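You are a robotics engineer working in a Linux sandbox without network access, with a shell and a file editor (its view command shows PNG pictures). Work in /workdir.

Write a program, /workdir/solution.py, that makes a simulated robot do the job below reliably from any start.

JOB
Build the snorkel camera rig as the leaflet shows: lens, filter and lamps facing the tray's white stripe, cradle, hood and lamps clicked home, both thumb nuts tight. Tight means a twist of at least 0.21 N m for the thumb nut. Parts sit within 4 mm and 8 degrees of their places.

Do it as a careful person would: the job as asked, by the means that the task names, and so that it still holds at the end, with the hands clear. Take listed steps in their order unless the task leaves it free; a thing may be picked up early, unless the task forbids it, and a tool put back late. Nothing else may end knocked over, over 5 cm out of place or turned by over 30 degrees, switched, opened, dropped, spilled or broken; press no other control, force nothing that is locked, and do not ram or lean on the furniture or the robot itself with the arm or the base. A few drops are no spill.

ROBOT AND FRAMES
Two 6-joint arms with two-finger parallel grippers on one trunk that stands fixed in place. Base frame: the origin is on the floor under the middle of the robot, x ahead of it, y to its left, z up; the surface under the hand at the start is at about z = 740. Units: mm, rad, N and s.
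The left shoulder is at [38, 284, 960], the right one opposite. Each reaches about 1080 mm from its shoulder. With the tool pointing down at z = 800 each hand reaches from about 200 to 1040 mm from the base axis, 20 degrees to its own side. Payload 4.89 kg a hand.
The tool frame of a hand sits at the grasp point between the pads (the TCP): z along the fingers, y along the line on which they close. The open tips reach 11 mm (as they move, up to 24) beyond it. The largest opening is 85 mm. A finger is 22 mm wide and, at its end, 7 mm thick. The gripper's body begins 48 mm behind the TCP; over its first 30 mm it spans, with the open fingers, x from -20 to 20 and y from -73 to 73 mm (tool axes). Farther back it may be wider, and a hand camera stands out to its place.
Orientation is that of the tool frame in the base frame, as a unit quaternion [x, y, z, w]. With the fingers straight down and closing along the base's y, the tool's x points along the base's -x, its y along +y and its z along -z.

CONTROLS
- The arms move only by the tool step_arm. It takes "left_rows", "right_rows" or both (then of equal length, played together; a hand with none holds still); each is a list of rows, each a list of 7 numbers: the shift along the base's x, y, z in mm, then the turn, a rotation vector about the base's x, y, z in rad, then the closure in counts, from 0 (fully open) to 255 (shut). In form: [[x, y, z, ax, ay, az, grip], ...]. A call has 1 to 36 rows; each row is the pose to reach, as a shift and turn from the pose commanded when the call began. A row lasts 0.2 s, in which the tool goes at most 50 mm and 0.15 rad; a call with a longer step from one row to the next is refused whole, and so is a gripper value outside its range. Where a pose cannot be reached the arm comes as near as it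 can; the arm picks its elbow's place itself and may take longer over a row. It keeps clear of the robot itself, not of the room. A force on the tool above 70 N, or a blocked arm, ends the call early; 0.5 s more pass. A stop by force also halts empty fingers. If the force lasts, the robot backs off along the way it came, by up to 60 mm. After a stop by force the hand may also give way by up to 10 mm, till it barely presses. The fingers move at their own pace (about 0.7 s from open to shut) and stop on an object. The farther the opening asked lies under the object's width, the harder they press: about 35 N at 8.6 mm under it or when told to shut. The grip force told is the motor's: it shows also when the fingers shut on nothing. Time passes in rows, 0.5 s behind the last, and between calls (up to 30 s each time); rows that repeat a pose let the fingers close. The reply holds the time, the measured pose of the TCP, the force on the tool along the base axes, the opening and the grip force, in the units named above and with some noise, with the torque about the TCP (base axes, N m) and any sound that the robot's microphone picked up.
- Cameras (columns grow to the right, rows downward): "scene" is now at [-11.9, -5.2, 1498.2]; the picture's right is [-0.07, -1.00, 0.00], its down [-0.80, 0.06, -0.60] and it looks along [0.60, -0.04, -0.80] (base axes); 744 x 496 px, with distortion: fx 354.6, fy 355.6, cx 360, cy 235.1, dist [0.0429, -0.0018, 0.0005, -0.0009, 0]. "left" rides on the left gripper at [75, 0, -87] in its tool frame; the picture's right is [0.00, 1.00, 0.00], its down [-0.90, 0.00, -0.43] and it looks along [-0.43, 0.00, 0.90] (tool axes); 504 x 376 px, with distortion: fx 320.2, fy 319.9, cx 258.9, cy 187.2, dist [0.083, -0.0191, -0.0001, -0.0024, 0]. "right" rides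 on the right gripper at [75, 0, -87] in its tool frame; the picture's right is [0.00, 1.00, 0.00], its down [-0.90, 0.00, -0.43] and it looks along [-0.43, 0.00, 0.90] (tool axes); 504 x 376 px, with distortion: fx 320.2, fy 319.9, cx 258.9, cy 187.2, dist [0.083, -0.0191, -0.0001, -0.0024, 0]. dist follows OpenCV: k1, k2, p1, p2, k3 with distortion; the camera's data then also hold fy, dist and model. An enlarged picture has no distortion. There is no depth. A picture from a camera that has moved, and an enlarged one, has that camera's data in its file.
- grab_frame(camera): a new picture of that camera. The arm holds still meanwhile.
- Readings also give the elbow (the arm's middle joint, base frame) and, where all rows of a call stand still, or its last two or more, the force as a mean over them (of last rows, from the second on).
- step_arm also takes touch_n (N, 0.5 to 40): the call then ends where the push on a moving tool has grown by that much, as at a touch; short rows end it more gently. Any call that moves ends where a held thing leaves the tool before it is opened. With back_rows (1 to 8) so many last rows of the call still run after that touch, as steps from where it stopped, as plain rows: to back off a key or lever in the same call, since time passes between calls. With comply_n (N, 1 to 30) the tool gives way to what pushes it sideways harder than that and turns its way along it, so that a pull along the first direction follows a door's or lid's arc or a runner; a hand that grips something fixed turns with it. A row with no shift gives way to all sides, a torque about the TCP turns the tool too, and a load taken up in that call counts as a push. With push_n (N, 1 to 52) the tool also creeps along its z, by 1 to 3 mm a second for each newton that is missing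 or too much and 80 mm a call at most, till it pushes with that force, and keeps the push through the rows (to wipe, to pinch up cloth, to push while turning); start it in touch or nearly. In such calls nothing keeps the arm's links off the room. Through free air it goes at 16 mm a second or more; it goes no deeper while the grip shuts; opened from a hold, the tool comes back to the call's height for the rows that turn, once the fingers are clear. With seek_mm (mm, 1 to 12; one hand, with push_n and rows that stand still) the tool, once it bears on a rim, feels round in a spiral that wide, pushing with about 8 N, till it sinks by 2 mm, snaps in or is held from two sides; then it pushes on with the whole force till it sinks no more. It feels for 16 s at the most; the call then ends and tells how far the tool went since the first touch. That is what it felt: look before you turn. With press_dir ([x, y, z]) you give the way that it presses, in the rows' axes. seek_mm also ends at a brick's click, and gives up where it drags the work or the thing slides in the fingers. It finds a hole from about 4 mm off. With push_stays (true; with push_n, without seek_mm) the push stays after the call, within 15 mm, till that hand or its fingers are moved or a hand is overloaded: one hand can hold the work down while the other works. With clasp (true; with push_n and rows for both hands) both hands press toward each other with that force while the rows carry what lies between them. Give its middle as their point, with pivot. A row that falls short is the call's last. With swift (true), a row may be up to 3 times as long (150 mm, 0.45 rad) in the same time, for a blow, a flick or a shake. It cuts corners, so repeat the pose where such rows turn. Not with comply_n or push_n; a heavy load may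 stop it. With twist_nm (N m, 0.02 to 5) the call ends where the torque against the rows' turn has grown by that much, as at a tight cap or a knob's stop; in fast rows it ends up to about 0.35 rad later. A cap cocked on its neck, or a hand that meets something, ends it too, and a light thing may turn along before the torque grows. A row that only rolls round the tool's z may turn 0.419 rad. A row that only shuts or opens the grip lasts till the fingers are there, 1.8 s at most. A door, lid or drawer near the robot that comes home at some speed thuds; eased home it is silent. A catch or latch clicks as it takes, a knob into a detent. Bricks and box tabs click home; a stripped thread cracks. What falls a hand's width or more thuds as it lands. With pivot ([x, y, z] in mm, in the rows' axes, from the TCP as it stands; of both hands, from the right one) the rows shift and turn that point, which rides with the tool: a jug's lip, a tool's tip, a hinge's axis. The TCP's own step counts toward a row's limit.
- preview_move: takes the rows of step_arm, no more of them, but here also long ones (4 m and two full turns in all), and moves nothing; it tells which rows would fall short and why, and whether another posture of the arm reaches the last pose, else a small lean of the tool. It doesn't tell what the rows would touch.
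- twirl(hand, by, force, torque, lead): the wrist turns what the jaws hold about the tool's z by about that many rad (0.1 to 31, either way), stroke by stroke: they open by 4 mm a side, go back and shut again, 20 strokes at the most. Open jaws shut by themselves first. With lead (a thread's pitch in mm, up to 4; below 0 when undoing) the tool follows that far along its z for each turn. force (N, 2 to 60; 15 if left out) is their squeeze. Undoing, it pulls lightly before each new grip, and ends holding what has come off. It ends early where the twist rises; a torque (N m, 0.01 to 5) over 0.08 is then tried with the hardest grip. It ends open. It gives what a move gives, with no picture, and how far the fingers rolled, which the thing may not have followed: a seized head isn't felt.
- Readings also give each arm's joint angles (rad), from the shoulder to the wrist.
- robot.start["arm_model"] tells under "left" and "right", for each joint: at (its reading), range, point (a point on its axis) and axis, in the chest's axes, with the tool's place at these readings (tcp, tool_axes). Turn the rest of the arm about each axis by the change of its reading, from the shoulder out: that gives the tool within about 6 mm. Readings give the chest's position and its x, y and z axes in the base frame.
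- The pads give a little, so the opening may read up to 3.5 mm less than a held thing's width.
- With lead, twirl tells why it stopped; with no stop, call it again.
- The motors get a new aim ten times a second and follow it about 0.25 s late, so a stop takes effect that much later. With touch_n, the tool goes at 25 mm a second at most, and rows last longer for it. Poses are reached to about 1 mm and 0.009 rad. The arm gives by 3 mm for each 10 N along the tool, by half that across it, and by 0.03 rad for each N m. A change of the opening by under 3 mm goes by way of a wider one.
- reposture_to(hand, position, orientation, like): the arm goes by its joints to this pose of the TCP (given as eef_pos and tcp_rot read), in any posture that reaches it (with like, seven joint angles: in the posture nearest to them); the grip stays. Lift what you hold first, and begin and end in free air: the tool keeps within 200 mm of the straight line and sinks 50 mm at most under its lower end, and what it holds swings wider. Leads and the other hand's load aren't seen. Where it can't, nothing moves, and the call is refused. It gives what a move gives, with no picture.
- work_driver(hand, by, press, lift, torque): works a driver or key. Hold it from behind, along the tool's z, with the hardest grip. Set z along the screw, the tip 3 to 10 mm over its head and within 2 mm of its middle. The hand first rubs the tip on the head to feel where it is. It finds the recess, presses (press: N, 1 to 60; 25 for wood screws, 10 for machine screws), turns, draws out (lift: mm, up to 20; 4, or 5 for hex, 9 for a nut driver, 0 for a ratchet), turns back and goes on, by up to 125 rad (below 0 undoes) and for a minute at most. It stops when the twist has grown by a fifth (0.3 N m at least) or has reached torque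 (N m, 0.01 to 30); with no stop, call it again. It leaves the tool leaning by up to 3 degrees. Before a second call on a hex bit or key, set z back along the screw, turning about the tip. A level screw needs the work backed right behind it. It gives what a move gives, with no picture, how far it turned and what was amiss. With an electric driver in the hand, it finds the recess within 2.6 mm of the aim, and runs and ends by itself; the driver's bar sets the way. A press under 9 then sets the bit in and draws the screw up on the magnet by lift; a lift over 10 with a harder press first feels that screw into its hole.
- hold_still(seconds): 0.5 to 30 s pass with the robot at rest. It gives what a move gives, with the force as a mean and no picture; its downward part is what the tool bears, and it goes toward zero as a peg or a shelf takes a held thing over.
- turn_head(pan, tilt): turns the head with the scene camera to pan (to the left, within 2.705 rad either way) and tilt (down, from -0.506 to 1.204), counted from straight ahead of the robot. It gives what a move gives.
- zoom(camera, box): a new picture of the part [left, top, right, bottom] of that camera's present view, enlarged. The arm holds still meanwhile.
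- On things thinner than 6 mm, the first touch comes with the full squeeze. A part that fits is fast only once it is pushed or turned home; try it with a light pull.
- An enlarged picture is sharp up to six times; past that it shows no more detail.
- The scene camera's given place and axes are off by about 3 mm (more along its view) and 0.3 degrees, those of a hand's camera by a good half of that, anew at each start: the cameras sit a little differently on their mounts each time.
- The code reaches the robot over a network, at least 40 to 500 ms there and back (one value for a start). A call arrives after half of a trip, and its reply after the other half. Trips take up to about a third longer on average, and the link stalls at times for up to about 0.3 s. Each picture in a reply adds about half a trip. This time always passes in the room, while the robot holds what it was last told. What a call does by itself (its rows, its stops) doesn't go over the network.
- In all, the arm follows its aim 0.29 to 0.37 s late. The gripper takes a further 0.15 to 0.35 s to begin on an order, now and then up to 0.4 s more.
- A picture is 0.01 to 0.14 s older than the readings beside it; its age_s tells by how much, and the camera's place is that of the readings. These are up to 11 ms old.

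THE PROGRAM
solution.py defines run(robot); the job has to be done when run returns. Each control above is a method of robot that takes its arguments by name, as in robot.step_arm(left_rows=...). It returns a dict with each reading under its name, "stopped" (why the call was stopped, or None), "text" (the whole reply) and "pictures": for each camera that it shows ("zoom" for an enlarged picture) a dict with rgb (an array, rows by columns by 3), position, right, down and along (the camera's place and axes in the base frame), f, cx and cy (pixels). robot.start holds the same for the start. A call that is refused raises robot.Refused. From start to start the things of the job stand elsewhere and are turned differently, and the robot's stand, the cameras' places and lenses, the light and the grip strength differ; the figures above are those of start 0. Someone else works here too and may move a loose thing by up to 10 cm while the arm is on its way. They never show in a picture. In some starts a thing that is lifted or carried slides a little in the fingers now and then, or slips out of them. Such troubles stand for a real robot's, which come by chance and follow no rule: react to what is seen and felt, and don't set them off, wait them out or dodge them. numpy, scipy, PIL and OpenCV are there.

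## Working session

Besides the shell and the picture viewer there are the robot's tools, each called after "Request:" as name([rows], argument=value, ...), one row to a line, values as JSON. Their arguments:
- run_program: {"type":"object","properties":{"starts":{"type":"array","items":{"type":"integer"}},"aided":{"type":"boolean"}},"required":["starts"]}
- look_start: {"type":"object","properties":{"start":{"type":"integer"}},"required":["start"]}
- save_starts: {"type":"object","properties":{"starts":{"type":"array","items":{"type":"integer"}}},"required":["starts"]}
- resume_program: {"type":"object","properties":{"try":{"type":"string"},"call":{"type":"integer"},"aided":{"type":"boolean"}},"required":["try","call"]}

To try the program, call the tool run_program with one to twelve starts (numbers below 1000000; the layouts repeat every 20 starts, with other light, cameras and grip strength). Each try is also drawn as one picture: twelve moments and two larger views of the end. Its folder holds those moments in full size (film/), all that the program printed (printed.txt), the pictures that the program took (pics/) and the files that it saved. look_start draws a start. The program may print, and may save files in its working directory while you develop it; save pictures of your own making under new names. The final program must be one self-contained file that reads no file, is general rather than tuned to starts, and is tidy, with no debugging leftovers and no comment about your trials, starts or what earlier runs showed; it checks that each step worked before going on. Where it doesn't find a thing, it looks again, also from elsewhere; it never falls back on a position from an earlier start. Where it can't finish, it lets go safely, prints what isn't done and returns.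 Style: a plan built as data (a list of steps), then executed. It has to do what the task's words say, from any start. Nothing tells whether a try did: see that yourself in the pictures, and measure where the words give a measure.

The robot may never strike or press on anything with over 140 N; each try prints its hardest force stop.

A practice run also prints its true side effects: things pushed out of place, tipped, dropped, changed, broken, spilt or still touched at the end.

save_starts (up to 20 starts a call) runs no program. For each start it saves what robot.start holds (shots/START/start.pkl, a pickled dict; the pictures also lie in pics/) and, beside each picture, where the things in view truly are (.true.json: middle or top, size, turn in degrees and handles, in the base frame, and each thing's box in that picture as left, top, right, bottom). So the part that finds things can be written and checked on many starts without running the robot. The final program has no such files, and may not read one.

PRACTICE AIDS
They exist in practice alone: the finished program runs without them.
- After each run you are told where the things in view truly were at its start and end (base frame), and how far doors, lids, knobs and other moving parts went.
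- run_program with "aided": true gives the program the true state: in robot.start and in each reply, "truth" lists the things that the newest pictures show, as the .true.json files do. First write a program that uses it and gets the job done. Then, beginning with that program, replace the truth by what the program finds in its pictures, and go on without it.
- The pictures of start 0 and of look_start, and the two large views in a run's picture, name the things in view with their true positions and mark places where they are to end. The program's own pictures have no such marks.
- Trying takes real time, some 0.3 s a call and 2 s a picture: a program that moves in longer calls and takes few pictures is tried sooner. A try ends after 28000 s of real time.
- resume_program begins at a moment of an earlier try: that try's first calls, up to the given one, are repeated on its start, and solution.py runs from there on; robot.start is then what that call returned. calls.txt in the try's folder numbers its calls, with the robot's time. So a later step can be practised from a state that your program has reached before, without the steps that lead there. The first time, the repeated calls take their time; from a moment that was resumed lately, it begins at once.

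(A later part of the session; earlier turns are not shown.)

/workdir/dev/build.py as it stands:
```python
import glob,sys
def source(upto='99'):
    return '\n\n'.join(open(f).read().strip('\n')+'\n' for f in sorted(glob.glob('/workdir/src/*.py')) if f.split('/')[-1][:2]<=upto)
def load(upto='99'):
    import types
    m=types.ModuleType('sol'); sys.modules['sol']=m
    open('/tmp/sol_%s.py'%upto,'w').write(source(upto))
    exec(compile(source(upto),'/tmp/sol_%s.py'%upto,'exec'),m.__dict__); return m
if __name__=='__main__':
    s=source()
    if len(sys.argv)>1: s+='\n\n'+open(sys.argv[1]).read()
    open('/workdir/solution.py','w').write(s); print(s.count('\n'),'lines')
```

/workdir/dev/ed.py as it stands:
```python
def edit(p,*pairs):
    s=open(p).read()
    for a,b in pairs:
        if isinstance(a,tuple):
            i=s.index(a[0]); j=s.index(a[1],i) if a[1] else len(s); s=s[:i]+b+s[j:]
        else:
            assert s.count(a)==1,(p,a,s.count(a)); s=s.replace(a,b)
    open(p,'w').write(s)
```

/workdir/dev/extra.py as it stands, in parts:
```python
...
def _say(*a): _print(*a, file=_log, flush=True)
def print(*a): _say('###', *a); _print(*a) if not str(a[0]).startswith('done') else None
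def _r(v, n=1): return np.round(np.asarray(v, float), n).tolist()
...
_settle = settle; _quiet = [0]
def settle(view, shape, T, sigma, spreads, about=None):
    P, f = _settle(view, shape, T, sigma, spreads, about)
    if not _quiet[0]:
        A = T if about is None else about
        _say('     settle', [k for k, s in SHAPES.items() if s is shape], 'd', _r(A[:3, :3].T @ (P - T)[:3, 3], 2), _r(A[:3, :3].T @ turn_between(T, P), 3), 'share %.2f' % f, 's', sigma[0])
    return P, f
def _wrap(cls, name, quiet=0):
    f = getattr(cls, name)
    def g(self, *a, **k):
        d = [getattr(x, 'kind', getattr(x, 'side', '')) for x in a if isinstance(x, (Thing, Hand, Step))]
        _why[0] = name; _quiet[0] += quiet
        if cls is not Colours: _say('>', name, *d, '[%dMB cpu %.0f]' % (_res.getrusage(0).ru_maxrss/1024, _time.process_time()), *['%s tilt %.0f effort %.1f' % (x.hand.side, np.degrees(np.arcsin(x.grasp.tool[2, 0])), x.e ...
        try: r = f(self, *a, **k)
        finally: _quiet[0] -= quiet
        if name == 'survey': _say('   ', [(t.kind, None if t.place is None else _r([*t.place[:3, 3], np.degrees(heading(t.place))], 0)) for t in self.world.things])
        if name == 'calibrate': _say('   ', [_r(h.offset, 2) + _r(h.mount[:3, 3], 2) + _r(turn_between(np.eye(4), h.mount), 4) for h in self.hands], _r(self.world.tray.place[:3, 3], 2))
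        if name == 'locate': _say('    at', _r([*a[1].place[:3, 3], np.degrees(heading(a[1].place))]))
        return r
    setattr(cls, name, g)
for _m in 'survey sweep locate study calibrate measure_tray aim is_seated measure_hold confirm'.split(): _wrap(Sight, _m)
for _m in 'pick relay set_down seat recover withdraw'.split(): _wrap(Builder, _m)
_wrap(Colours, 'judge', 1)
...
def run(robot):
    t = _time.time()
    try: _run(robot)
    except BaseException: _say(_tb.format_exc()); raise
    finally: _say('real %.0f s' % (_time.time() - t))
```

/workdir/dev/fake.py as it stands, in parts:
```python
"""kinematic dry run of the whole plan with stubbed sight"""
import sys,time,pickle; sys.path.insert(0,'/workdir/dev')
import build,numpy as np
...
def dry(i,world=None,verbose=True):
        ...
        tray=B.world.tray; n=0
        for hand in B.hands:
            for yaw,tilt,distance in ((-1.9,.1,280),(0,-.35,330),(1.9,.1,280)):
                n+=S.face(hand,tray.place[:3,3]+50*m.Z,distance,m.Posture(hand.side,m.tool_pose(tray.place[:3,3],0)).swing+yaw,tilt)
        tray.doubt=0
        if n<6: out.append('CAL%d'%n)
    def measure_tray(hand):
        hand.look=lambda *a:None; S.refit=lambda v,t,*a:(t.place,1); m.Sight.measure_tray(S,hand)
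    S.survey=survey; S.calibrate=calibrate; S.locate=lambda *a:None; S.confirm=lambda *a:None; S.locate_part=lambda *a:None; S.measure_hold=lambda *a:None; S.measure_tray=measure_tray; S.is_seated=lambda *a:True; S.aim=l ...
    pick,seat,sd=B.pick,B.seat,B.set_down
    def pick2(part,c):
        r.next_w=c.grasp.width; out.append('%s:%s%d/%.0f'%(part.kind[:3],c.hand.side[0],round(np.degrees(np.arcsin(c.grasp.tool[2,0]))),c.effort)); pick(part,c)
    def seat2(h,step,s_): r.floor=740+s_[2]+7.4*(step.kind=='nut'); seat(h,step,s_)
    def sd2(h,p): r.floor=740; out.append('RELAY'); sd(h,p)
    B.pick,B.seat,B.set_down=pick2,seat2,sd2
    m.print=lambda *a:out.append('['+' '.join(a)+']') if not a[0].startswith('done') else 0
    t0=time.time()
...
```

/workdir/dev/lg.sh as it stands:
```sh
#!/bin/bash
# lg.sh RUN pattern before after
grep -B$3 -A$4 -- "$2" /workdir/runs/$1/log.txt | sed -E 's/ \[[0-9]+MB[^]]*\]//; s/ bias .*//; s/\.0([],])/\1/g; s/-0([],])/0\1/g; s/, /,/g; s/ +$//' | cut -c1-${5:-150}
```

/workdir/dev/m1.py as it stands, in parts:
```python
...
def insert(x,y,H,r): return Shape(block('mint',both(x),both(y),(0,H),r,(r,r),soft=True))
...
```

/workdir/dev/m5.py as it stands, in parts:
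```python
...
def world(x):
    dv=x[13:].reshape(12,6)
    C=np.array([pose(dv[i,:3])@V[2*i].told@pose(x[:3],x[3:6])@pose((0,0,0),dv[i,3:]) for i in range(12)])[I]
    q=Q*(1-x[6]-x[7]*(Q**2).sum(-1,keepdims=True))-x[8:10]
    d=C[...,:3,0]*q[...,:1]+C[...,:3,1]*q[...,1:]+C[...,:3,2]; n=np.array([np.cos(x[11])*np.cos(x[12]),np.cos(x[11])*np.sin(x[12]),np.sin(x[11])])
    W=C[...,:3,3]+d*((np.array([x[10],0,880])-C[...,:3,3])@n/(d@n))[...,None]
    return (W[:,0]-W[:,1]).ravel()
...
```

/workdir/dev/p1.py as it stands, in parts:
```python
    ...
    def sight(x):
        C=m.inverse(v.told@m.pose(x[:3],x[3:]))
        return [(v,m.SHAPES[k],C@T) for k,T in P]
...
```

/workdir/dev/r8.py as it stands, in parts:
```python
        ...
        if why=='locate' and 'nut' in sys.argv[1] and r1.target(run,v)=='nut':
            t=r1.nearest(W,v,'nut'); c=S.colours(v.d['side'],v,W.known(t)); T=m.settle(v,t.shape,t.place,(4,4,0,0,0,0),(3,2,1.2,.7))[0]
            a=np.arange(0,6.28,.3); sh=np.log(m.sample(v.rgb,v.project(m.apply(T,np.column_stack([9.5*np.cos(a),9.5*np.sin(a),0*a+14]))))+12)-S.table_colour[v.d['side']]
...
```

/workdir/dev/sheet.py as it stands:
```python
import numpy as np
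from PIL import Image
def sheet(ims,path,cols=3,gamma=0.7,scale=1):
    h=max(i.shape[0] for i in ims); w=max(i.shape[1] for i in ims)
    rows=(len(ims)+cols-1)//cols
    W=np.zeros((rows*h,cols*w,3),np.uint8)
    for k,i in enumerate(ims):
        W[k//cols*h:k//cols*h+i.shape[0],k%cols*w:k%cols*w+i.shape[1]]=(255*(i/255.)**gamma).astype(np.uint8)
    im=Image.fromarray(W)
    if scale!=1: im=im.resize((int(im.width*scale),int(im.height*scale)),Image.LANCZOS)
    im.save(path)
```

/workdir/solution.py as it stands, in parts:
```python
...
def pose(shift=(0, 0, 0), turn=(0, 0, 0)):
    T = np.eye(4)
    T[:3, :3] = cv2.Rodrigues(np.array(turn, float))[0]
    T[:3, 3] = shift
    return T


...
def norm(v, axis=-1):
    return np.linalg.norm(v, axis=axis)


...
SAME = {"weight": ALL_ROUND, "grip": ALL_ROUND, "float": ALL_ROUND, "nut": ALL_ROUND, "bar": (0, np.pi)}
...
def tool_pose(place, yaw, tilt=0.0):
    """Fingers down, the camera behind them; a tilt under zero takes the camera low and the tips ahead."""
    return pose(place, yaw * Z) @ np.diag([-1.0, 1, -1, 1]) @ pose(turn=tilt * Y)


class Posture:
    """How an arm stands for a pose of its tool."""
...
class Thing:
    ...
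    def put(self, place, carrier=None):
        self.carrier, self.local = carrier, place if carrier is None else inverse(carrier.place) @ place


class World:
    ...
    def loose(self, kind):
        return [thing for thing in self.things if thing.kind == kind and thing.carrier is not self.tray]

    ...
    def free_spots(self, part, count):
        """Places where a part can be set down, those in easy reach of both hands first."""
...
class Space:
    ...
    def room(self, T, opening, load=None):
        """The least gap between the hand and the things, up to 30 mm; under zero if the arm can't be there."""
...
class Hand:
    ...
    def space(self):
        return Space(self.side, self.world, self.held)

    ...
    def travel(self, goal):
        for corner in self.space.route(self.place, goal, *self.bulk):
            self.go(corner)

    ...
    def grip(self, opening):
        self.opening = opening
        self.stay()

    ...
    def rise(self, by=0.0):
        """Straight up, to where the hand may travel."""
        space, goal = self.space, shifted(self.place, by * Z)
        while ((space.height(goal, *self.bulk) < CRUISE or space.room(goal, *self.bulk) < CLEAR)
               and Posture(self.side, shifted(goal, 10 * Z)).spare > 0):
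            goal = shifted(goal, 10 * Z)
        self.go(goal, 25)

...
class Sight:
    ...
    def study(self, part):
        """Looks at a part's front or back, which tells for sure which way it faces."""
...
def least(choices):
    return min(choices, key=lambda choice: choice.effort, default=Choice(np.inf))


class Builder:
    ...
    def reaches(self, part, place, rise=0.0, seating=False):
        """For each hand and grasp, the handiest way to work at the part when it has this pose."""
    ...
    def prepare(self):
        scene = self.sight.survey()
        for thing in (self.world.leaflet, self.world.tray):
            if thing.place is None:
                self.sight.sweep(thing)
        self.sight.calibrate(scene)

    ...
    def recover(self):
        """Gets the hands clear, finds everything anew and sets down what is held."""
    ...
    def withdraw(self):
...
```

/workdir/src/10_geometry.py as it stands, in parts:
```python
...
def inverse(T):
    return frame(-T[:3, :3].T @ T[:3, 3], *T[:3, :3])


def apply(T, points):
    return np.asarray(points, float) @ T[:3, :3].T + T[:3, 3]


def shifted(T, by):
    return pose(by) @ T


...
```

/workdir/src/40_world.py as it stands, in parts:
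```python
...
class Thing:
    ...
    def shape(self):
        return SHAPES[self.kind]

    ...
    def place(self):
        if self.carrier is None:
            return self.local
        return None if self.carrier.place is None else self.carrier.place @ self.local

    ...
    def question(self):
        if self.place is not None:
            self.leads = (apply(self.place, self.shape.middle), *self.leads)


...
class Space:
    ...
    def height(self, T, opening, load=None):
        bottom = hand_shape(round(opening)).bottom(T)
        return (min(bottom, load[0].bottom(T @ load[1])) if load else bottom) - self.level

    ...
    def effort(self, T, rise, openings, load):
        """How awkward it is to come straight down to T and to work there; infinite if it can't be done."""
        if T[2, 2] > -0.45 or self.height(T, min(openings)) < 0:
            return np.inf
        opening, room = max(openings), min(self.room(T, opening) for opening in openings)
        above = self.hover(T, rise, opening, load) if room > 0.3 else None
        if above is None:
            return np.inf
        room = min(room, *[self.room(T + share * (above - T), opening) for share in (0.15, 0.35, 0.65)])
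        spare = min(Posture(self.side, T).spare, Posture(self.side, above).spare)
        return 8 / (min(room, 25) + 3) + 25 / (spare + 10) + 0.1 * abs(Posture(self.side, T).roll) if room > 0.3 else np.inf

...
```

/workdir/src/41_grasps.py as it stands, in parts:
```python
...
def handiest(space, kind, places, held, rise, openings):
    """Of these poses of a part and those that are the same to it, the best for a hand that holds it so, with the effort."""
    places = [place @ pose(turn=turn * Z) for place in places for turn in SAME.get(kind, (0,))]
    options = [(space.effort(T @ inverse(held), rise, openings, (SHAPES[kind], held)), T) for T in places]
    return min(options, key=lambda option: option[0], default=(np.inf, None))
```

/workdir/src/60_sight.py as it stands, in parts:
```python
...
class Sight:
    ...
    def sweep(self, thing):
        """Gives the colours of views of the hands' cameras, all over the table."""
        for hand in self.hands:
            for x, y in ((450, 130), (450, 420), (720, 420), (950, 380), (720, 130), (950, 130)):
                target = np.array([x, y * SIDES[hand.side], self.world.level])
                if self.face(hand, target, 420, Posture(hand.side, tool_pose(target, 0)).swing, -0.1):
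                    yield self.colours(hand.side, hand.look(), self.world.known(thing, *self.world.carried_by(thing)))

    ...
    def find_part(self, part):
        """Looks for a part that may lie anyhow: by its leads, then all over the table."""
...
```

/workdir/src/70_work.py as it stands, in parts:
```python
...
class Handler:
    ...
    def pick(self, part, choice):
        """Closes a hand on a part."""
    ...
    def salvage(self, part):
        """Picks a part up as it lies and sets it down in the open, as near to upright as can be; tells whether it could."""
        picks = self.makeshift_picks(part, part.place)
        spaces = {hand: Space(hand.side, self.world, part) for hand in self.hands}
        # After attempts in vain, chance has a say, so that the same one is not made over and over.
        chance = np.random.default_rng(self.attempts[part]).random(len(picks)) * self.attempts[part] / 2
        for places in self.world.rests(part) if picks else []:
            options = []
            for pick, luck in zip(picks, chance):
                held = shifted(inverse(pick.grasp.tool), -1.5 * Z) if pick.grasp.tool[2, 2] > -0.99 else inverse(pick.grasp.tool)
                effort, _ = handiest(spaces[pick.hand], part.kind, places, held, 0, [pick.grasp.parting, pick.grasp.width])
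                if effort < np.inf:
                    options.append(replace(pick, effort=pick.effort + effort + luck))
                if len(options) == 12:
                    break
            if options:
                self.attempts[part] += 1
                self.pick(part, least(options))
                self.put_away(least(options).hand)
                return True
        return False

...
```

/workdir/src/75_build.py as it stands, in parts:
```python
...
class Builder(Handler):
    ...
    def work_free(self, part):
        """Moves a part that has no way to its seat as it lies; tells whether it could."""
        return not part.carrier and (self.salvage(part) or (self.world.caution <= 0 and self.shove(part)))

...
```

```bash
cd /workdir && export OMP_NUM_THREADS=1 OPENBLAS_NUM_THREADS=1 && cat > /tmp/e2.py <<'EOF'
import sys; sys.path.insert(0,'/workdir/dev')
from ed import edit
edit('/workdir/src/70_work.py',
 ("""                held = shifted(inverse(pick.grasp.tool), -1.5 * Z) if pick.grasp.tool[2, 2] > -0.99 else inverse(pick.grasp.tool)
                effort, _ = handiest(spaces[pick.hand], part.kind, places, held, 0, [pick.grasp.parting, pick.grasp.width])
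""","""                grasp = pick.grasp
                effort, _ = handiest(spaces[pick.hand], part.kind, places, inverse(grasp.tool), 0, [grasp.parting, grasp.width])
"""))
edit('/workdir/src/40_world.py',("self.height(T, min(openings)) < 0:","self.height(T, min(openings)) < -1:"))
edit('/workdir/src/60_sight.py',("target, 420, Posture","target, 460, Posture"))
edit('/workdir/dev/extra.py',
 ("def settle(view, shape, T, sigma, spreads, about=None):\n    P, f = _settle(view,","def settle(view, shape, T, sigma, spreads, about=None):\n    P, f = _settle(view,"),
 ("for _m in 'survey sweep locate study calibrate measure_tray aim is_seated measure_hold confirm'.split(): _wrap(Sight, _m)\nfor _m in 'pick relay set_down seat recover withdraw'.split(): _wrap(Builder, _m)",
  "for _m in 'survey find_standing find_part locate study calibrate measure_tray aim is_seated measure_hold confirm'.split(): _wrap(Sight, _m)\n_wrap(Sight, 'inspect', 1)\nfor _m in 'pick relay set_down seat recover withdraw salvage shove resume put_away'.split(): _wrap(Builder, _m)"),
 ("        if name == 'locate':","""        if name == 'inspect': _say('    round', _r(a[1], 0), r, *([] if not r else [_r(apply(a[0].place, a[0].shape.middle)), 'up', _r(a[0].place[2, :3], 2), 'x', _r(a[0].place[:3, 0], 2), 'UPSET' if a[0].upset else 'home']), _true(a[0].kind))
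        if name in ('salvage', 'shove', 'resume', 'relay'): _say('    ', name, r)
        if name == 'locate':"""),
 ("def _wrap(cls","""def _true(kind):
    return [(_r(t.get('middle', t.get('top', [0]))), t.get('size'), t.get('turn')) for t in (_B[0].link.readings.get('truth') or []) if kind in str(t.get('name', ''))]
def _wrap(cls"""),
 ("'%s tilt %.0f effort %.1f' % (x.hand.side, np.degrees(np.arcsin(x.grasp.tool[2, 0])), x.effort)","'%s tilt %.0f effort %.1f w %.1f' % (x.hand.side, np.degrees(np.arcsin((x.place @ x.grasp.tool)[2, 0])), x.effort, x.grasp.width)"),
 ("    except BaseException: _say(_tb.format_exc()); raise\n","    except BaseException: _say(_tb.format_exc()); raise\n"),
 ("def print(*a): _say('###', *a);","def print(*a): _say('###', *a, *([_tb.format_exc()] if str(a[0]).startswith('stopped') else []));"))
edit('/workdir/dev/fake.py',("S.measure_hold=lambda *a:None","S.measure_hold=lambda *a:True"))
import re
for f in ('r1','r8','r3'):
    p='/workdir/dev/%s.py'%f; s=open(p).read(); s=s.replace('m.settle(v,','m.settle([v],'); open(p,'w').write(s)
EOF
python /tmp/e2.py && cat shots/0/pics/*scene*.true.json | head -c 1200; echo; python dev/fake.py "[0,1]"; python dev/mem.py
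```

```text
{"time_s": 0.0, "things": [{"name": "camera tray", "centre": [569.0, 10.0, 822.0], "size": [290.0, 84.0, 164.0], "yaw": -90.0, "tilt": 0, "foot_top_z": [740.0, 904.0], "box": [284, 186, 395, 247]}, {"name": "snorkel camera", "centre": [882.0, 264.0, 761.0], "size": [59.0, 31.0, 42.0], "yaw": -18.0, "tilt": 0, "foot_top_z": [740.0, 782.0], "box": [245, 141, 264, 164]}, {"name": "anti-fog insert", "centre": [663.0, 387.0, 766.0], "size": [8.0, 31.0, 40.0], "yaw": -107.0, "tilt": 0, "foot_top_z": [746.0, 786.0], "box": [193, 197, 205, 213]}, {"name": "dive filter", "centre": [626.0, 398.0, 775.0], "size": [39.0, 3.0, 58.0], "yaw": -107.0, "tilt": 3, "foot_top_z": [746.0, 804.0], "box": [180, 205, 200, 221]}, {"name": "bridge bar", "centre": [691.0, -87.0, 745.0], "size": [276.0, 28.0, 10.0], "yaw": -88.0, "tilt": 0, "foot_top_z": [740.0, 750.0], "box": [324, 187, 421, 204]}, {"name": "trim weight", "centre": [416.0, -406.0, 746.0], "size": [42.0, 40.0, 12.0], "yaw": -162.0, "tilt": 0, "foot_top_z": [740.0, 752.0], "box": [503, 263, 522, 280]}, {"name": "hand grip", "centre": [772.0, -408.0, 776.0], "size": [29.0, 28.0, 72.0], "yaw": 144.0, "tilt": 0, "foot_top_z": [740.0, 812.0], "box
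0 cra:l0/2 cam:l0/2 ins:l0/3 hoo:l0/1 fil:l0/2 wei:l-39/2 wei:r-39/2 gri:r-39/1 gri:l-39/1 bar:l0/1 flo:r0/1 flo:l0/1 nut:r0/2 nut:l0/2 lam:l0/1 lam:r0/2 | sim 929 s, 303 calls, cpu 98 s
1 cra:l0/2 cam:l0/2 ins:l0/3 hoo:l0/2 fil:l0/2 wei:l-39/2 wei:r-39/2 gri:r-39/1 gri:l-39/1 bar:l0/1 flo:r0/1 flo:l0/1 nut:r0/2 nut:l0/2 lam:r0/1 lam:l15/3 | sim 937 s, 311 calls, cpu 89 s
loaded 90
stitch 97 153
__init__ 154 299
edge_strength 300 332
[1446  963] 333
```

```bash
cd /workdir && export OMP_NUM_THREADS=1 OPENBLAS_NUM_THREADS=1 && timeout 570 python dev/p6.py "range(20)"
```

```text
0  (899 -51 -92) 22s
1  (975 45 -95) 18s
2  (886 7 -89) 18s
3  (928 -47 -91) 17s
4  (1058 76 -87) 17s
5  (1001 4 -93) 16s
6  (1005 -18 -91) 17s
7  (964 38 -88) 16s
8  (980 136 -88) 14s
9  (911 61 -93) 18s
10  (981 36 -92) 17s
11  (999 43 -85) 19s
12  (942 -180 -83) 18s
13  (1010 -49 -93) 18s
14  (906 78 -81) 18s
15  (918 35 -89) 15s
16  (938 -41 -90) 16s
17  (1063 3 -89) 18s
18  (878 -44 -87) tray D2 16s
19  (990 77 -90) 17s
```

```bash
cd /workdir && cat > dev/drop_t.py <<'EOF'
# experiment: drop parts on purpose, then see whether they are put right
def _drop(B, kind, rng, tilt):
    part = B.world.loose(kind)[0]
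    if kind not in SAME and not part.carrier: B.sight.study(part)
    c = least(B.reaches(part, part.place).values()); B.pick(part, c); h = c.hand; h.rise()
    for spot in B.world.free_spots(part, 4)[::-1]:
        for k in range(30):
            sw = Posture(h.side, tool_pose(spot, 0)).swing
            T = tool_pose(spot + 60 * Z, sw + rng.uniform(-1.5, 1.5), tilt[0]) @ pose(turn=tilt[1] * X)
            T = shifted(T, (rng.uniform(90, 130) - h.space.height(T, *h.bulk)) * Z)
            if h.space.room(T, *h.bulk) > 16 and Posture(h.side, T).spare > 20: break
        else: continue
        break
    h.travel(T)
    part.put(shifted(part.place, (B.world.level - part.place[2, 3]) * Z)); part.question(); part.put(None)
    h.grip(min(85, c.grasp.width + 25)); h.grip(0)
def _right(B, kind):
    troubles = 1
    for n in range(9):
        try:
            if troubles: B.recover()
            troubles = 0
            parts = [p for p in B.world.loose(kind) if p.leads or p.place is None or p.upset]
            for p in parts:
                if p.leads or p.place is None: B.sight.find_part(p)
            parts = [p for p in parts if p.upset]
            if not parts: return 'ok after %d' % n
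            if not B.work_free(parts[0]):
                B.world.caution -= 1
                if B.world.caution < -1: return 'NO WAY'
        except Trouble as e:
            _say('### trouble', e); troubles = 1
            if 'to be seen' in str(e): return 'LOST'
    return 'TOO MANY'
def run(robot):
    key = round(robot.start['left_eef_pos'][0] + robot.start['right_eef_pos'][1], 0)
    s = min(_KEYS, key=lambda k: norm(np.array(_KEYS[k]) - [*robot.start['left_eef_pos'], *robot.start['right_eef_pos']]))
    B = Builder(robot); B.prepare(); rng = np.random.default_rng(s + _SEED)
    for kind, tilt in _CASES[s]:
        try:
            B.world.caution = 1; B.attempts.clear()
            _say('=== drop', kind, tilt); _drop(B, kind, rng, tilt); r = _right(B, kind)
        except Exception as e: r = 'EXC %r' % e; _say(_tb.format_exc())
        _say('===', kind, r); _print(kind, r)
        if any(h.held for h in B.hands): B.withdraw()
    B.withdraw()
EOF
cat > dev/mkdrop.py <<'EOF'
import sys,pickle; sys.path.insert(0,'/workdir/dev'); import build
K={}
for s in range(20):
    d=pickle.load(open(f'/workdir/shots/{s}/start.pkl','rb')); K[s]=[*d['left_eef_pos'],*d['right_eef_pos']]
t=sys.argv[3] if len(sys.argv)>3 else 'drop_t'
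open('/workdir/solution.py','w').write(build.source()+'\n\n'+open('/workdir/dev/extra.py').read()+'\n_KEYS=%r\n_CASES=%s\n_SEED=%s\n'%(K,sys.argv[1],sys.argv[2])+open('/workdir/dev/%s.py'%t).read())
EOF
python - <<'EOF'
import sys; sys.path.insert(0,'/workdir/dev')
from ed import edit
edit('/workdir/dev/extra.py',("[(_r(t.get('middle', t.get('top', [0]))), t.get('size'), t.get('turn')) for t in","[(_r(t['centre'], 0), t.get('yaw'), t.get('tilt')) for t in"))
EOF
python dev/mkdrop.py "{0:[('grip',(.8,0)),('hood',(.9,0)),('nut',(.7,0))],3:[('lamp',(.8,0)),('filter',(.3,0)),('bar',(0,.5))],4:[('camera',(.9,0)),('insert',(.5,0)),('float',(.9,0))],5:[('cradle',(.9,.3)),('weight',(.9,0)),('hood',(0,.9))]}" 0 && python -c "import ast;ast.parse(open('/workdir/solution.py').read())"
```

```text
(no output)
```

Request:
run_program(starts=[0,3,4,5], aided=true)

```text
start 0: the program ran to its end; ended at 441 s after 159 calls; force stops 0; side effects: none; picture: runs/026_start0/film.png
truly, at the start (base frame, mm): camera tray middle [569.0, 10.0, 822.0], turned -90.0 degrees; snorkel camera middle [882.0, 264.0, 761.0], turned -18.0 degrees; anti-fog insert middle [663.0, 387.0, 766.0], turned -107.0 degrees; dive filter middle [626.0, 398.0, 775.0], turned -107.0 degrees; bridge bar middle [691.0, -87.0, 745.0], turned -88.0 degrees; trim weight middle [416.0, -406.0, 746.0], turned -162.0 degrees; hand grip middle [772.0, -408.0, 776.0], turned 144.0 degrees; foam float middle [484.0, -263.0, 754.0], turned -165.0 degrees; trim weight middle [359.0, -12.0, 746.0], turned 68.0 degrees; hand grip middle [546.0, -232.0, 776.0], turned -2.0 degrees; foam float middle [696.0, -317.0, 754.0], turned 93.0 degrees; housing cradle middle [621.0, 223.0, 752.0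], turned -148.0 degrees; housing hood middle [435.0, 108.0, 771.0], turned -44.0 degrees; thumb nut middle [461.0, -189.0, 747.0], turned -73.0 degrees; dive lamp middle [751.0, -238.0, 761.0], turned 163.0 degrees; thumb nut middle [613.0, -257.0, 747.0], turned 23.0 degrees
truly, at the end (base frame, mm): 
grip ok after 1
hood NO WAY
nut ok after 1

start 3: the program ran to its end; ended at 644 s after 239 calls; force stops 0; side effects: rig bridge is still touched; picture: runs/026_start3/film.png
truly, at the start (base frame, mm): camera tray middle [651.0, -140.0, 822.0], turned 10.0 degrees; snorkel camera middle [705.0, 13.0, 761.0], turned -88.0 degrees; anti-fog insert middle [738.0, 220.0, 766.0], turned -67.0 degrees; dive filter middle [703.0, 205.0, 775.0], turned -67.0 degrees; bridge bar middle [430.0, 24.0, 745.0], turned -96.0 degrees; trim weight middle [653.0, -341.0, 746.0], turned -87.0 degrees; hand grip middle [587.0, -317.0, 776.0], turned -112.0 degrees; foam float middle [811.0, -364.0, 754.0], turned 137.0 degrees; trim weight middle [727.0, -410.0, 746.0], turned 172.0 degrees; hand grip middle [837.0, -439.0, 776.0], turned 103.0 degrees; foam float middle [777.0, 8.0, 754.0], turned 170.0 degrees; housing cradle middle [531.0, -10.0, 752.0], turned -154.0 degrees; housing hood middle [453.0, 347.0, 771.0], turned 169.0 degrees; thumb nut middle [686.0, -261.0, 747.0], turned 34.0 degrees; dive lamp middle [594.0, -414.0, 761.0], turned 97.0 degrees; thumb nut middle [417.0, -340.0, 747.0], turned 5.0 degrees
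truly, at the end (base frame, mm): camera tray middle [651.0, -140.0, 822.0], turned 10.0 degrees; snorkel camera middle [705.0, 13.0, 761.0], turned -88.0 degrees; anti-fog insert middle [738.0, 220.0, 766.0], turned -67.0 degrees; dive filter middle [589.0, 293.0, 742.0], turned -24.0 degrees; bridge bar middle [451.0, 599.0, 1059.0], turned 0.0 degrees; trim weight middle [653.0, -341.0, 746.0], turned -87.0 degrees; hand grip middle [587.0, -317.0, 776.0], turned -112.0 degrees; foam float middle [811.0, -364.0, 754.0], turned 137.0 degrees; trim weight middle [727.0, -410.0, 746.0], turned 172.0 degrees; hand grip middle [837.0, -439.0, 776.0], turned 103.0 degrees; foam float middle [777.0, 8.0, 754.0], turned 170.0 degrees; housing cradle middle [531.0, -10.0, 752.0], turned -154.0 degrees; housing hood middle [453.0, 347.0, 771.0], turned 169.0 degrees; thumb nut middle [686.0, -261.0, 747.0], turned 34.0 degrees; dive lamp middle [609.0, 223.0, 761.0], turned -138.0 degrees; thumb nut middle [417.0, -340.0, 747.0], turned 5.0 degrees
lamp ok after 2
filter TOO MANY
bar EXC UnboundLocalError("cannot access local variable 'T' where it is not associated with a value")

start 4: the program ran to its end; ended at 341 s after 120 calls; force stops 0; side effects: none; picture: runs/026_start4/film.png
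truly, at the start (base frame, mm): camera tray middle [719.0, 60.0, 822.0], turned -90.0 degrees; snorkel camera middle [977.0, 338.0, 761.0], turned -91.0 degrees; anti-fog insert middle [903.0, 365.0, 766.0], turned -84.0 degrees; dive filter middle [865.0, 362.0, 775.0], turned -84.0 degrees; bridge bar middle [828.0, -22.0, 745.0], turned -85.0 degrees; trim weight middle [703.0, -147.0, 746.0], turned 121.0 degrees; hand grip middle [894.0, 77.0, 776.0], turned 91.0 degrees; foam float middle [616.0, -24.0, 754.0], turned 74.0 degrees; trim weight middle [806.0, -327.0, 746.0], turned 72.0 degrees; hand grip middle [569.0, -129.0, 776.0], turned -64.0 degrees; foam float middle [676.0, -282.0, 754.0], turned 138.0 degrees; housing cradle middle [758.0, 316.0, 752.0], turned -103.0 degrees; housing hood middle [655.0, 460.0, 771.0], turned -156.0 degrees; thumb nut middle [878.0, -372.0, 747.0], turned 106.0 degrees; dive lamp middle [652.0, -365.0, 761.0], turned 175.0 degrees; thumb nut middle [596.0, -214.0, 747.0], turned -154.0 degrees
truly, at the end (base frame, mm): camera tray middle [719.0, 60.0, 822.0], turned -90.0 degrees; snorkel camera middle [499.0, 180.0, 761.0], turned 0.0 degrees; anti-fog insert middle [535.0, -111.0, 744.0], turned 159.0 degrees; dive filter middle [865.0, 362.0, 775.0], turned -84.0 degrees; bridge bar middle [828.0, -22.0, 745.0], turned -85.0 degrees; trim weight middle [703.0, -147.0, 746.0], turned 121.0 degrees; hand grip middle [894.0, 77.0, 776.0], turned 91.0 degrees; foam float middle [616.0, -25.0, 754.0], turned 91.0 degrees; trim weight middle [806.0, -327.0, 746.0], turned 72.0 degrees; hand grip middle [570.0, -129.0, 776.0], turned -64.0 degrees; foam float middle [676.0, -282.0, 754.0], turned 138.0 degrees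; housing cradle middle [758.0, 316.0, 752.0], turned -103.0 degrees; housing hood middle [655.0, 460.0, 771.0], turned -156.0 degrees; thumb nut middle [878.0, -372.0, 747.0], turned 106.0 degrees; dive lamp middle [652.0, -365.0, 761.0], turned 175.0 degrees; thumb nut middle [596.0, -214.0, 747.0], turned -154.0 degrees
camera ok after 1
insert NO WAY
float EXC Trouble('the float is no longer in the right hand')

start 5: the program ran to its end; ended at 284 s after 113 calls; force stops 0; side effects: none; picture: runs/026_start5/film.png
truly, at the start (base frame, mm): camera tray middle [589.0, -29.0, 822.0], turned 165.0 degrees; snorkel camera middle [836.0, 155.0, 761.0], turned 130.0 degrees; anti-fog insert middle [742.0, 268.0, 766.0], turned -120.0 degrees; dive filter middle [709.0, 287.0, 775.0], turned -120.0 degrees; bridge bar middle [800.0, -98.0, 745.0], turned 93.0 degrees; trim weight middle [705.0, -547.0, 746.0], turned 7.0 degrees; hand grip middle [772.0, -499.0, 776.0], turned -30.0 degrees; foam float middle [892.0, -270.0, 754.0], turned -169.0 degrees; trim weight middle [910.0, -402.0, 746.0], turned 129.0 degrees; hand grip middle [657.0, -158.0, 776.0], turned -7.0 degrees; foam float middle [790.0, -314.0, 754.0], turned 119.0 degrees; housing cradle middle [552.0, 142.0, 752.0], turned 134.0 degrees; housing hood middle [598.0, 389.0, 771.0], turned -42.0 degrees; thumb nut middle [727.0, -211.0, 747.0], turned 70.0 degrees; dive lamp middle [571.0, -236.0, 761.0], turned 120.0 degrees; thumb nut middle [660.0, -290.0, 747.0], turned 93.0 degrees
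truly, at the end (base frame, mm): camera tray middle [589.0, -29.0, 822.0], turned 165.0 degrees; snorkel camera middle [836.0, 155.0, 761.0], turned 130.0 degrees; anti-fog insert middle [742.0, 268.0, 766.0], turned -120.0 degrees; dive filter middle [709.0, 287.0, 775.0], turned -120.0 degrees; bridge bar middle [800.0, -98.0, 745.0], turned 93.0 degrees; trim weight middle [372.0, 39.0, 746.0], turned -105.0 degrees; hand grip middle [772.0, -499.0, 776.0], turned -30.0 degrees; foam float middle [892.0, -270.0, 754.0], turned -169.0 degrees; trim weight middle [910.0, -402.0, 746.0], turned 129.0 degrees; hand grip middle [657.0, -158.0, 776.0], turned -7.0 degrees; foam float middle [790.0, -314.0, 754.0], turned 119.0 degrees; housing cradle middle [577.0, 121.0, 752.0], turned -64.0 degrees; housing hood middle [584.0, 254.0, 771.0], turned 85.0 degrees; thumb nut middle [727.0, -211.0, 747.0], turned 70.0 degrees; dive lamp middle [571.0, -236.0, 761.0], turned 120.0 degrees; thumb nut middle [660.0, -290.0, 747.0], turned 93.0 degrees
cradle ok after 0
weight ok after 0
hood ok after 0
```

```bash
cd /workdir; cat > dev/sm.sh <<'EOF'
#!/bin/bash
# summary of drop experiments
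for r in "$@"; do echo "--- $r"; grep -E "^(===|###|    round|> (pick|shove|resume)|     (salvage|shove|resume)|Trace|real)" /workdir/runs/$r/log.txt | sed -E 's/ \[[0-9]+MB cpu ([0-9]+)\]/ c\1/; s/\.0([],)])/\1/g; s/-0([],])/0\1/g; s/, /,/g' | cut -c1-200; done
EOF
chmod +x dev/sm.sh; dev/sm.sh 026_start0 026_start3 026_start4 026_start5
```

```text
--- 026_start0
=== drop grip (0.8,0)
> pick grip c37 right tilt 0 effort 0.4 w 29.0
    round [701,112,755] True [701.6,111.2,754.4] up [0.2,0.98,0] x [-0.57,-0.8,0.2] UPSET [([772,-408,776],144,0),([702,111,754],-126,90)]
> pick grip c90 left tilt -30 effort 1.3 w 28.9
     salvage True
    round [380,270,776] True [382,270,776.4] up [0,0,1] x [-0.64,-0.77,0] home [([772,-408,776],144,0),([382,270,776],-159,180)]
=== grip ok after 1
=== drop hood (0.9,0)
> pick hood c104 left tilt 0 effort 0.5 w 47.4
    round [430,63,755] True [425.5,65.6,771.3] up [0,-0.61,-0.79] x [0.8,-0.6,0] UPSET [([426,66,771],-37,142)]
     salvage False
     salvage False
> shove hood c120
     shove False
     salvage False
> shove hood c121
     shove False
=== hood NO WAY
=== drop nut (0.7,0)
> pick nut c126 left tilt 0 effort 0.4 w 30.0
    round [622,97,747] True [622.1,95.8,754.4] up [-0.29,-0.52,0.8] x [0.36,-0.89,-0.29] UPSET [([622,96,754],156,142),([613,-257,747],23,0)]
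> pick nut c194 left tilt 22 effort 2.0 w 29.7
     salvage True
    round [680,120,747] True [679.3,119.5,747.4] up [0,0,1] x [0.96,-0.29,0] home []
=== nut ok after 1
--- 026_start3
=== drop lamp (0.8,0)
> pick lamp c35 right tilt 0 effort 0.4 w 35.6
    round [655,208,763] True [664.5,203.9,764.6] up [0,-1,0] x [0.91,0.42,0] UPSET [([665,204,763],25,90)]
> pick lamp c67 left tilt -30 effort 1.4 w 43.0
     salvage True
    round [560,240,759] True [559.9,241.3,759.7] up [-1,0.01,0] x [-0.01,-0.01,-1] UPSET [([560,241,758],144,90)]
> pick lamp c84 left tilt -30 effort 2.9 w 46.0
     salvage True
    round [560,240,763] True [560.1,239.3,763.1] up [0,0,1] x [-0.72,-0.69,0] home [([560,239,761],-136,0)]
=== lamp ok after 2
=== drop filter (0.3,0)
> pick filter c95 left tilt 0 effort 0.9 w 3.0
    round [592,289,756] True [598.7,288.7,742.4] up [-0.02,1,0] x [0.92,-0.4,-0.02] UPSET [([599,289,742],-24,90)]
> pick filter c122 left tilt 0 effort 1.2 w 39.0
### trouble the fingers did not close on the filter
> pick filter c147 left tilt 30 effort 1.5 w 39.0
### trouble the filter has moved
> pick filter c169 left tilt 15 effort 1.6 w 39.0
### trouble the filter has moved
> pick filter c187 left tilt 15 effort 1.4 w 39.0
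### trouble the filter has moved
> pick filter c203 left tilt -0 effort 1.7 w 39.0
### trouble the filter has moved
> pick filter c220 left tilt -15 effort 1.7 w 39.0
### trouble the filter has moved
> pick filter c235 left tilt 15 effort 2.2 w 39.0
### trouble the filter has moved
> pick filter c252 left tilt -30 effort 1.8 w 39.0
### trouble the filter has moved
> pick filter c274 left tilt -15 effort 2.4 w 39.0
### trouble the filter has moved
=== filter TOO MANY
=== drop bar (0,0.5)
> pick bar c275 left tilt 0 effort 0.6 w 28.0
Traceback (most recent call last):
=== bar EXC UnboundLocalError("cannot access local variable 'T' where it is not associated with a value")
--- 026_start4
=== drop camera (0.9,0)
> pick camera c36 left tilt -39 effort 3.1 w 58.4
    round [490,159,755] True [492.3,164.3,755.8] up [-0.02,-1,0.01] x [0.89,-0.45,-0.02] UPSET [([719,60,822],-90,0),([493,164,755],-27,90)]
> pick camera c68 left tilt -29 effort 1.3 w 58.4
     salvage True
    round [500,180,762] True [499.2,179.8,761.9] up [0,0,1] x [1,-0.01,0] home [([719,60,822],-90,0),([499,180,761],0,0)]
=== camera ok after 1
=== drop insert (0.5,0)
> pick insert c80 left tilt 0 effort 1.4 w 31.2
    round [526,-111,761] True [534.5,-109.2,744.7] up [0.98,0.18,0.05] x [0.02,0.18,0.98] UPSET [([535,-111,744],159,90)]
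     salvage False
     salvage False
> shove insert c94
     shove False
     salvage False
> shove insert c94
     shove False
=== insert NO WAY
=== drop float (0.9,0)
> pick float c99 right tilt 0 effort 0.4 w 52.0
Traceback (most recent call last):
=== float EXC Trouble('the float is no longer in the right hand')
--- 026_start5
=== drop cradle (0.9,0.3)
> pick cradle c36 left tilt 0 effort 0.4 w 39.6
    round [577,120,753] True [576.4,121,753] up [0,0,1] x [0.43,-0.9,0] home [([577,121,752],-64,0)]
=== cradle ok after 0
=== drop weight (0.9,0)
> pick weight c55 right tilt 0 effort 0.4 w 42.0
    round [374,39,747] True [371.8,39.2,747] up [0,0,1] x [-0.67,0.74,0] home [([372,39,746],-105,0),([910,-402,746],129,0)]
=== weight ok after 0
=== drop hood (0,0.9)
> pick hood c70 left tilt 0 effort 0.5 w 47.4
    round [585,252,772] True [583.4,253.5,771.9] up [0,0,1] x [0.09,1,0] home [([584,254,771],85,0)]
=== hood ok after 0
```

```bash
cd /workdir && dev/lg.sh 026_start3 "fingers did not close on the filter" 16 32 170 | head -80; dev/lg.sh 026_start4 "Traceback" 8 0 170
```

```text
    round [592,289,756] True [598.7,288.7,742.4] up [-0.02,1,0] x [0.92,-0.4,-0.02] UPSET [([599,289,742],-24,90)]
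> salvage filter
> pick filter left tilt 0 effort 1.2 w 39.0
  129 336s l n5 [600,289.3,849.2] F [0,0,0] w 54.8
> confirm left filter
  130 look confirm
     settle ['filter'] d [0.03,0.01,0] [0,0,0.001] share 0.79 s 1.0
  131 338s l n2 [599.2,288.3,849.2] F [0,0,0] w 54.8
  132 341s l n8 [599.2,288.2,773.3] F [-1,0,1] w 54.8  {'touch_n': 7}
> confirm left filter
  133 look confirm
     settle ['filter'] d [-0.14,0.4,0] [0,0,0.005] share 0.81 s 1.0
  134 343s l n1 [597.5,289,763] F [0,0,0] w 54.8  {'touch_n': 7}
  135 344s l n1 [600,290,764.5] F [0,0,0] w 55.1
  136 346s l n1 [600.8,289.8,766.9] F [0,-1,6] w 0.2
  137 347s l n1 [600.7,289.9,766.6] F [0,0,0] w 47.3
### trouble the fingers did not close on the filter
> recover
  138 349s l n5 [601.5,288.8,852.6] F [0,-1,-1] w 47.3
> survey
  139 352s l n11 [399.2,601.6,1080.2] F [0,-1,0] w 47.3
    [('leaflet',[928,-46,741,-91]),('tray',[651,-140,741,11]),('bar',[431,22,741,84]),('stand',[724,213,741,-67]),('hood',[453,342,741,169]),('cradle',[532,-12,741,-154])
> measure_tray right
  145 362s r n14 [639.9,-86.9,1005.3] F [0,0,0] w 0.0
  146 look measure_tray
     settle ['tray'] d [0.29,-0.33,0] [0,0,-0.004] share 0.80 s 3.0
> salvage filter
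> pick filter left tilt 30 effort 1.5 w 39.0
  147 385s r n14 [396.7,-595.9,1080.4] F [0,-1,0] w 0.0
  148 388s l n11 [602.6,297.2,850.4] F [1,0,1] w 55.3
> confirm left filter
  149 look confirm
     settle ['filter'] d [0.74,-0.05,0] [0,0,-0.024] share 0.26 s 1.0
### trouble the filter has moved
> recover
> survey
  150 391s l n11 [399.2,599.7,1078.8] F [0,1,-1] w 55.3
    [('leaflet',[928,-46,741,-91]),('tray',[651,-140,741,11]),('bar',[431,22,741,84]),('stand',[724,213,741,-67]),('hood',[453,342,741,170]),('cradle',[532,-12,741,-154])
> measure_tray right
  156 400s r n14 [640.2,-83.5,1001.4] F [0,1,0] w 0.0
  157 look measure_tray
     settle ['tray'] d [0.01,0.41,0] [0,0,-0.004] share 0.80 s 3.0
> salvage filter
> pick filter left tilt 15 effort 1.6 w 39.0
  158 422s r n14 [400.1,-602.9,1081.4] F [0,0,-1] w 0.0
  159 425s l n11 [602.7,294,847.6] F [0,0,0] w 55.3
> confirm left filter
  160 look confirm
     settle ['filter'] d [1.17,-0.76,0] [0,0,-0.017] share 0.23 s 1.0
> confirm right float
  114 look confirm
     settle ['float'] d [0.37,-0.02,0] [0,0,0] share 0.72 s 1.0
  115 329s r n3 [616.1,-23.1,769.2] F [0,0,-1] w 68.6  {'touch_n': 7}
  116 330s r n1 [615.8,-25.4,768.3] F [0,-1,0] w 68.6
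  117 333s r n1 [615.9,-25.4,768.8] F [0,1,1] w 51.8
  118 335s r n5 [615.9,-25.3,857.2] F [-1,0,0] w 40.4 float@[84.08,-101.52,88.39]
  119 336s r n9 [615.9,-25.3,857.2] F [0,0,0] w 0.0 float@[84.03,-101.58,88.39]  stopped in row 1 (right hand): the held thing left the tool; the commanded pose is now th
Traceback (most recent call last):
```

```bash
cd /workdir && cat dev/q5.py dev/q6.py dev/views.py; grep -n "look inspect" runs/026_start0/log.txt | head -12
```

```text
import sys; sys.path.insert(0,'dev')
import build,views,data,sheet,numpy as np
m=build.load()
ims=[]
for p in sys.argv[3:]:
    v=views.load(m,'runs/%s/v%04d.pkl'%(sys.argv[1],int(p)))
    items=[(m.SHAPES[k],T) for k,T,c in v.d['things'] if k in sys.argv[2].split(',') and T is not None]
    ims.append(data.draw(m,v,items,1))
sheet.sheet(ims,'pics/q5.png',3,1)
"""plain sheet of saved views: q6.py RUN:n RUN:n ..."""
import sys,pickle; sys.path.insert(0,'dev')
import sheet,numpy as np
ims=[]
for a in sys.argv[1:]:
    r,n=a.split(':'); ims.append((255*(pickle.load(open('runs/%s/v%04d.pkl'%(r,int(n)),'rb'))['rgb']/255)**.8).astype(np.uint8))
sheet.sheet(ims,'pics/q5.png',3,1)
import pickle,glob,numpy as np,sys
sys.path.insert(0,'/workdir/dev')
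def load(m,path):
    d=pickle.load(open(path,'rb'))
    T=d['told']
    v=m.View(dict(right=T[:3,0],down=T[:3,1],along=T[:3,2],position=T[:3,3],rgb=d['rgb'],f=d['f'],cx=d['centre'][0]+.5,cy=d['centre'][1]+.5),d['mount'])
    v.camera=m.shifted(v.camera,d.get('offset',np.zeros(3)))
    v.fixtures=[(m.jaws(round(d['width'])),d['tool'])]
    v.d=d; v.name=path.split('/')[-1][:-4]
    return v
def run(m,r):
    return [load(m,p) for p in sorted(glob.glob(f'/workdir/runs/{r}/v*.pkl'))]
72:  46 look inspect bias [0.3, -0.2, 0.2]
74:  48 look inspect bias [0.2, -0.3, 0.1]
76:  50 look inspect bias [0.2, -0.3, 0.2]
114:  71 look inspect bias [0.1, -0.4, 0.1]
116:  73 look inspect bias [0.1, -0.0, -0.0]
118:  75 look inspect bias [0.1, -0.6, -0.0]
157:  99 look inspect bias [0.3, -0.0, -0.2]
159:  101 look inspect bias [0.2, -0.5, 0.1]
161:  103 look inspect bias [0.3, -0.4, -0.1]
206:  127 look inspect bias [0.4, -0.7, -0.2]
210:  131 look inspect bias [0.3, -0.3, 0.1]
214:  135 look inspect bias [0.4, -0.5, -0.0]
```

```bash
cd /workdir && python dev/q6.py 026_start0:99 026_start0:101 026_start0:103 026_start0:127 026_start3:133 026_start3:149
```

```text
(no output)
```

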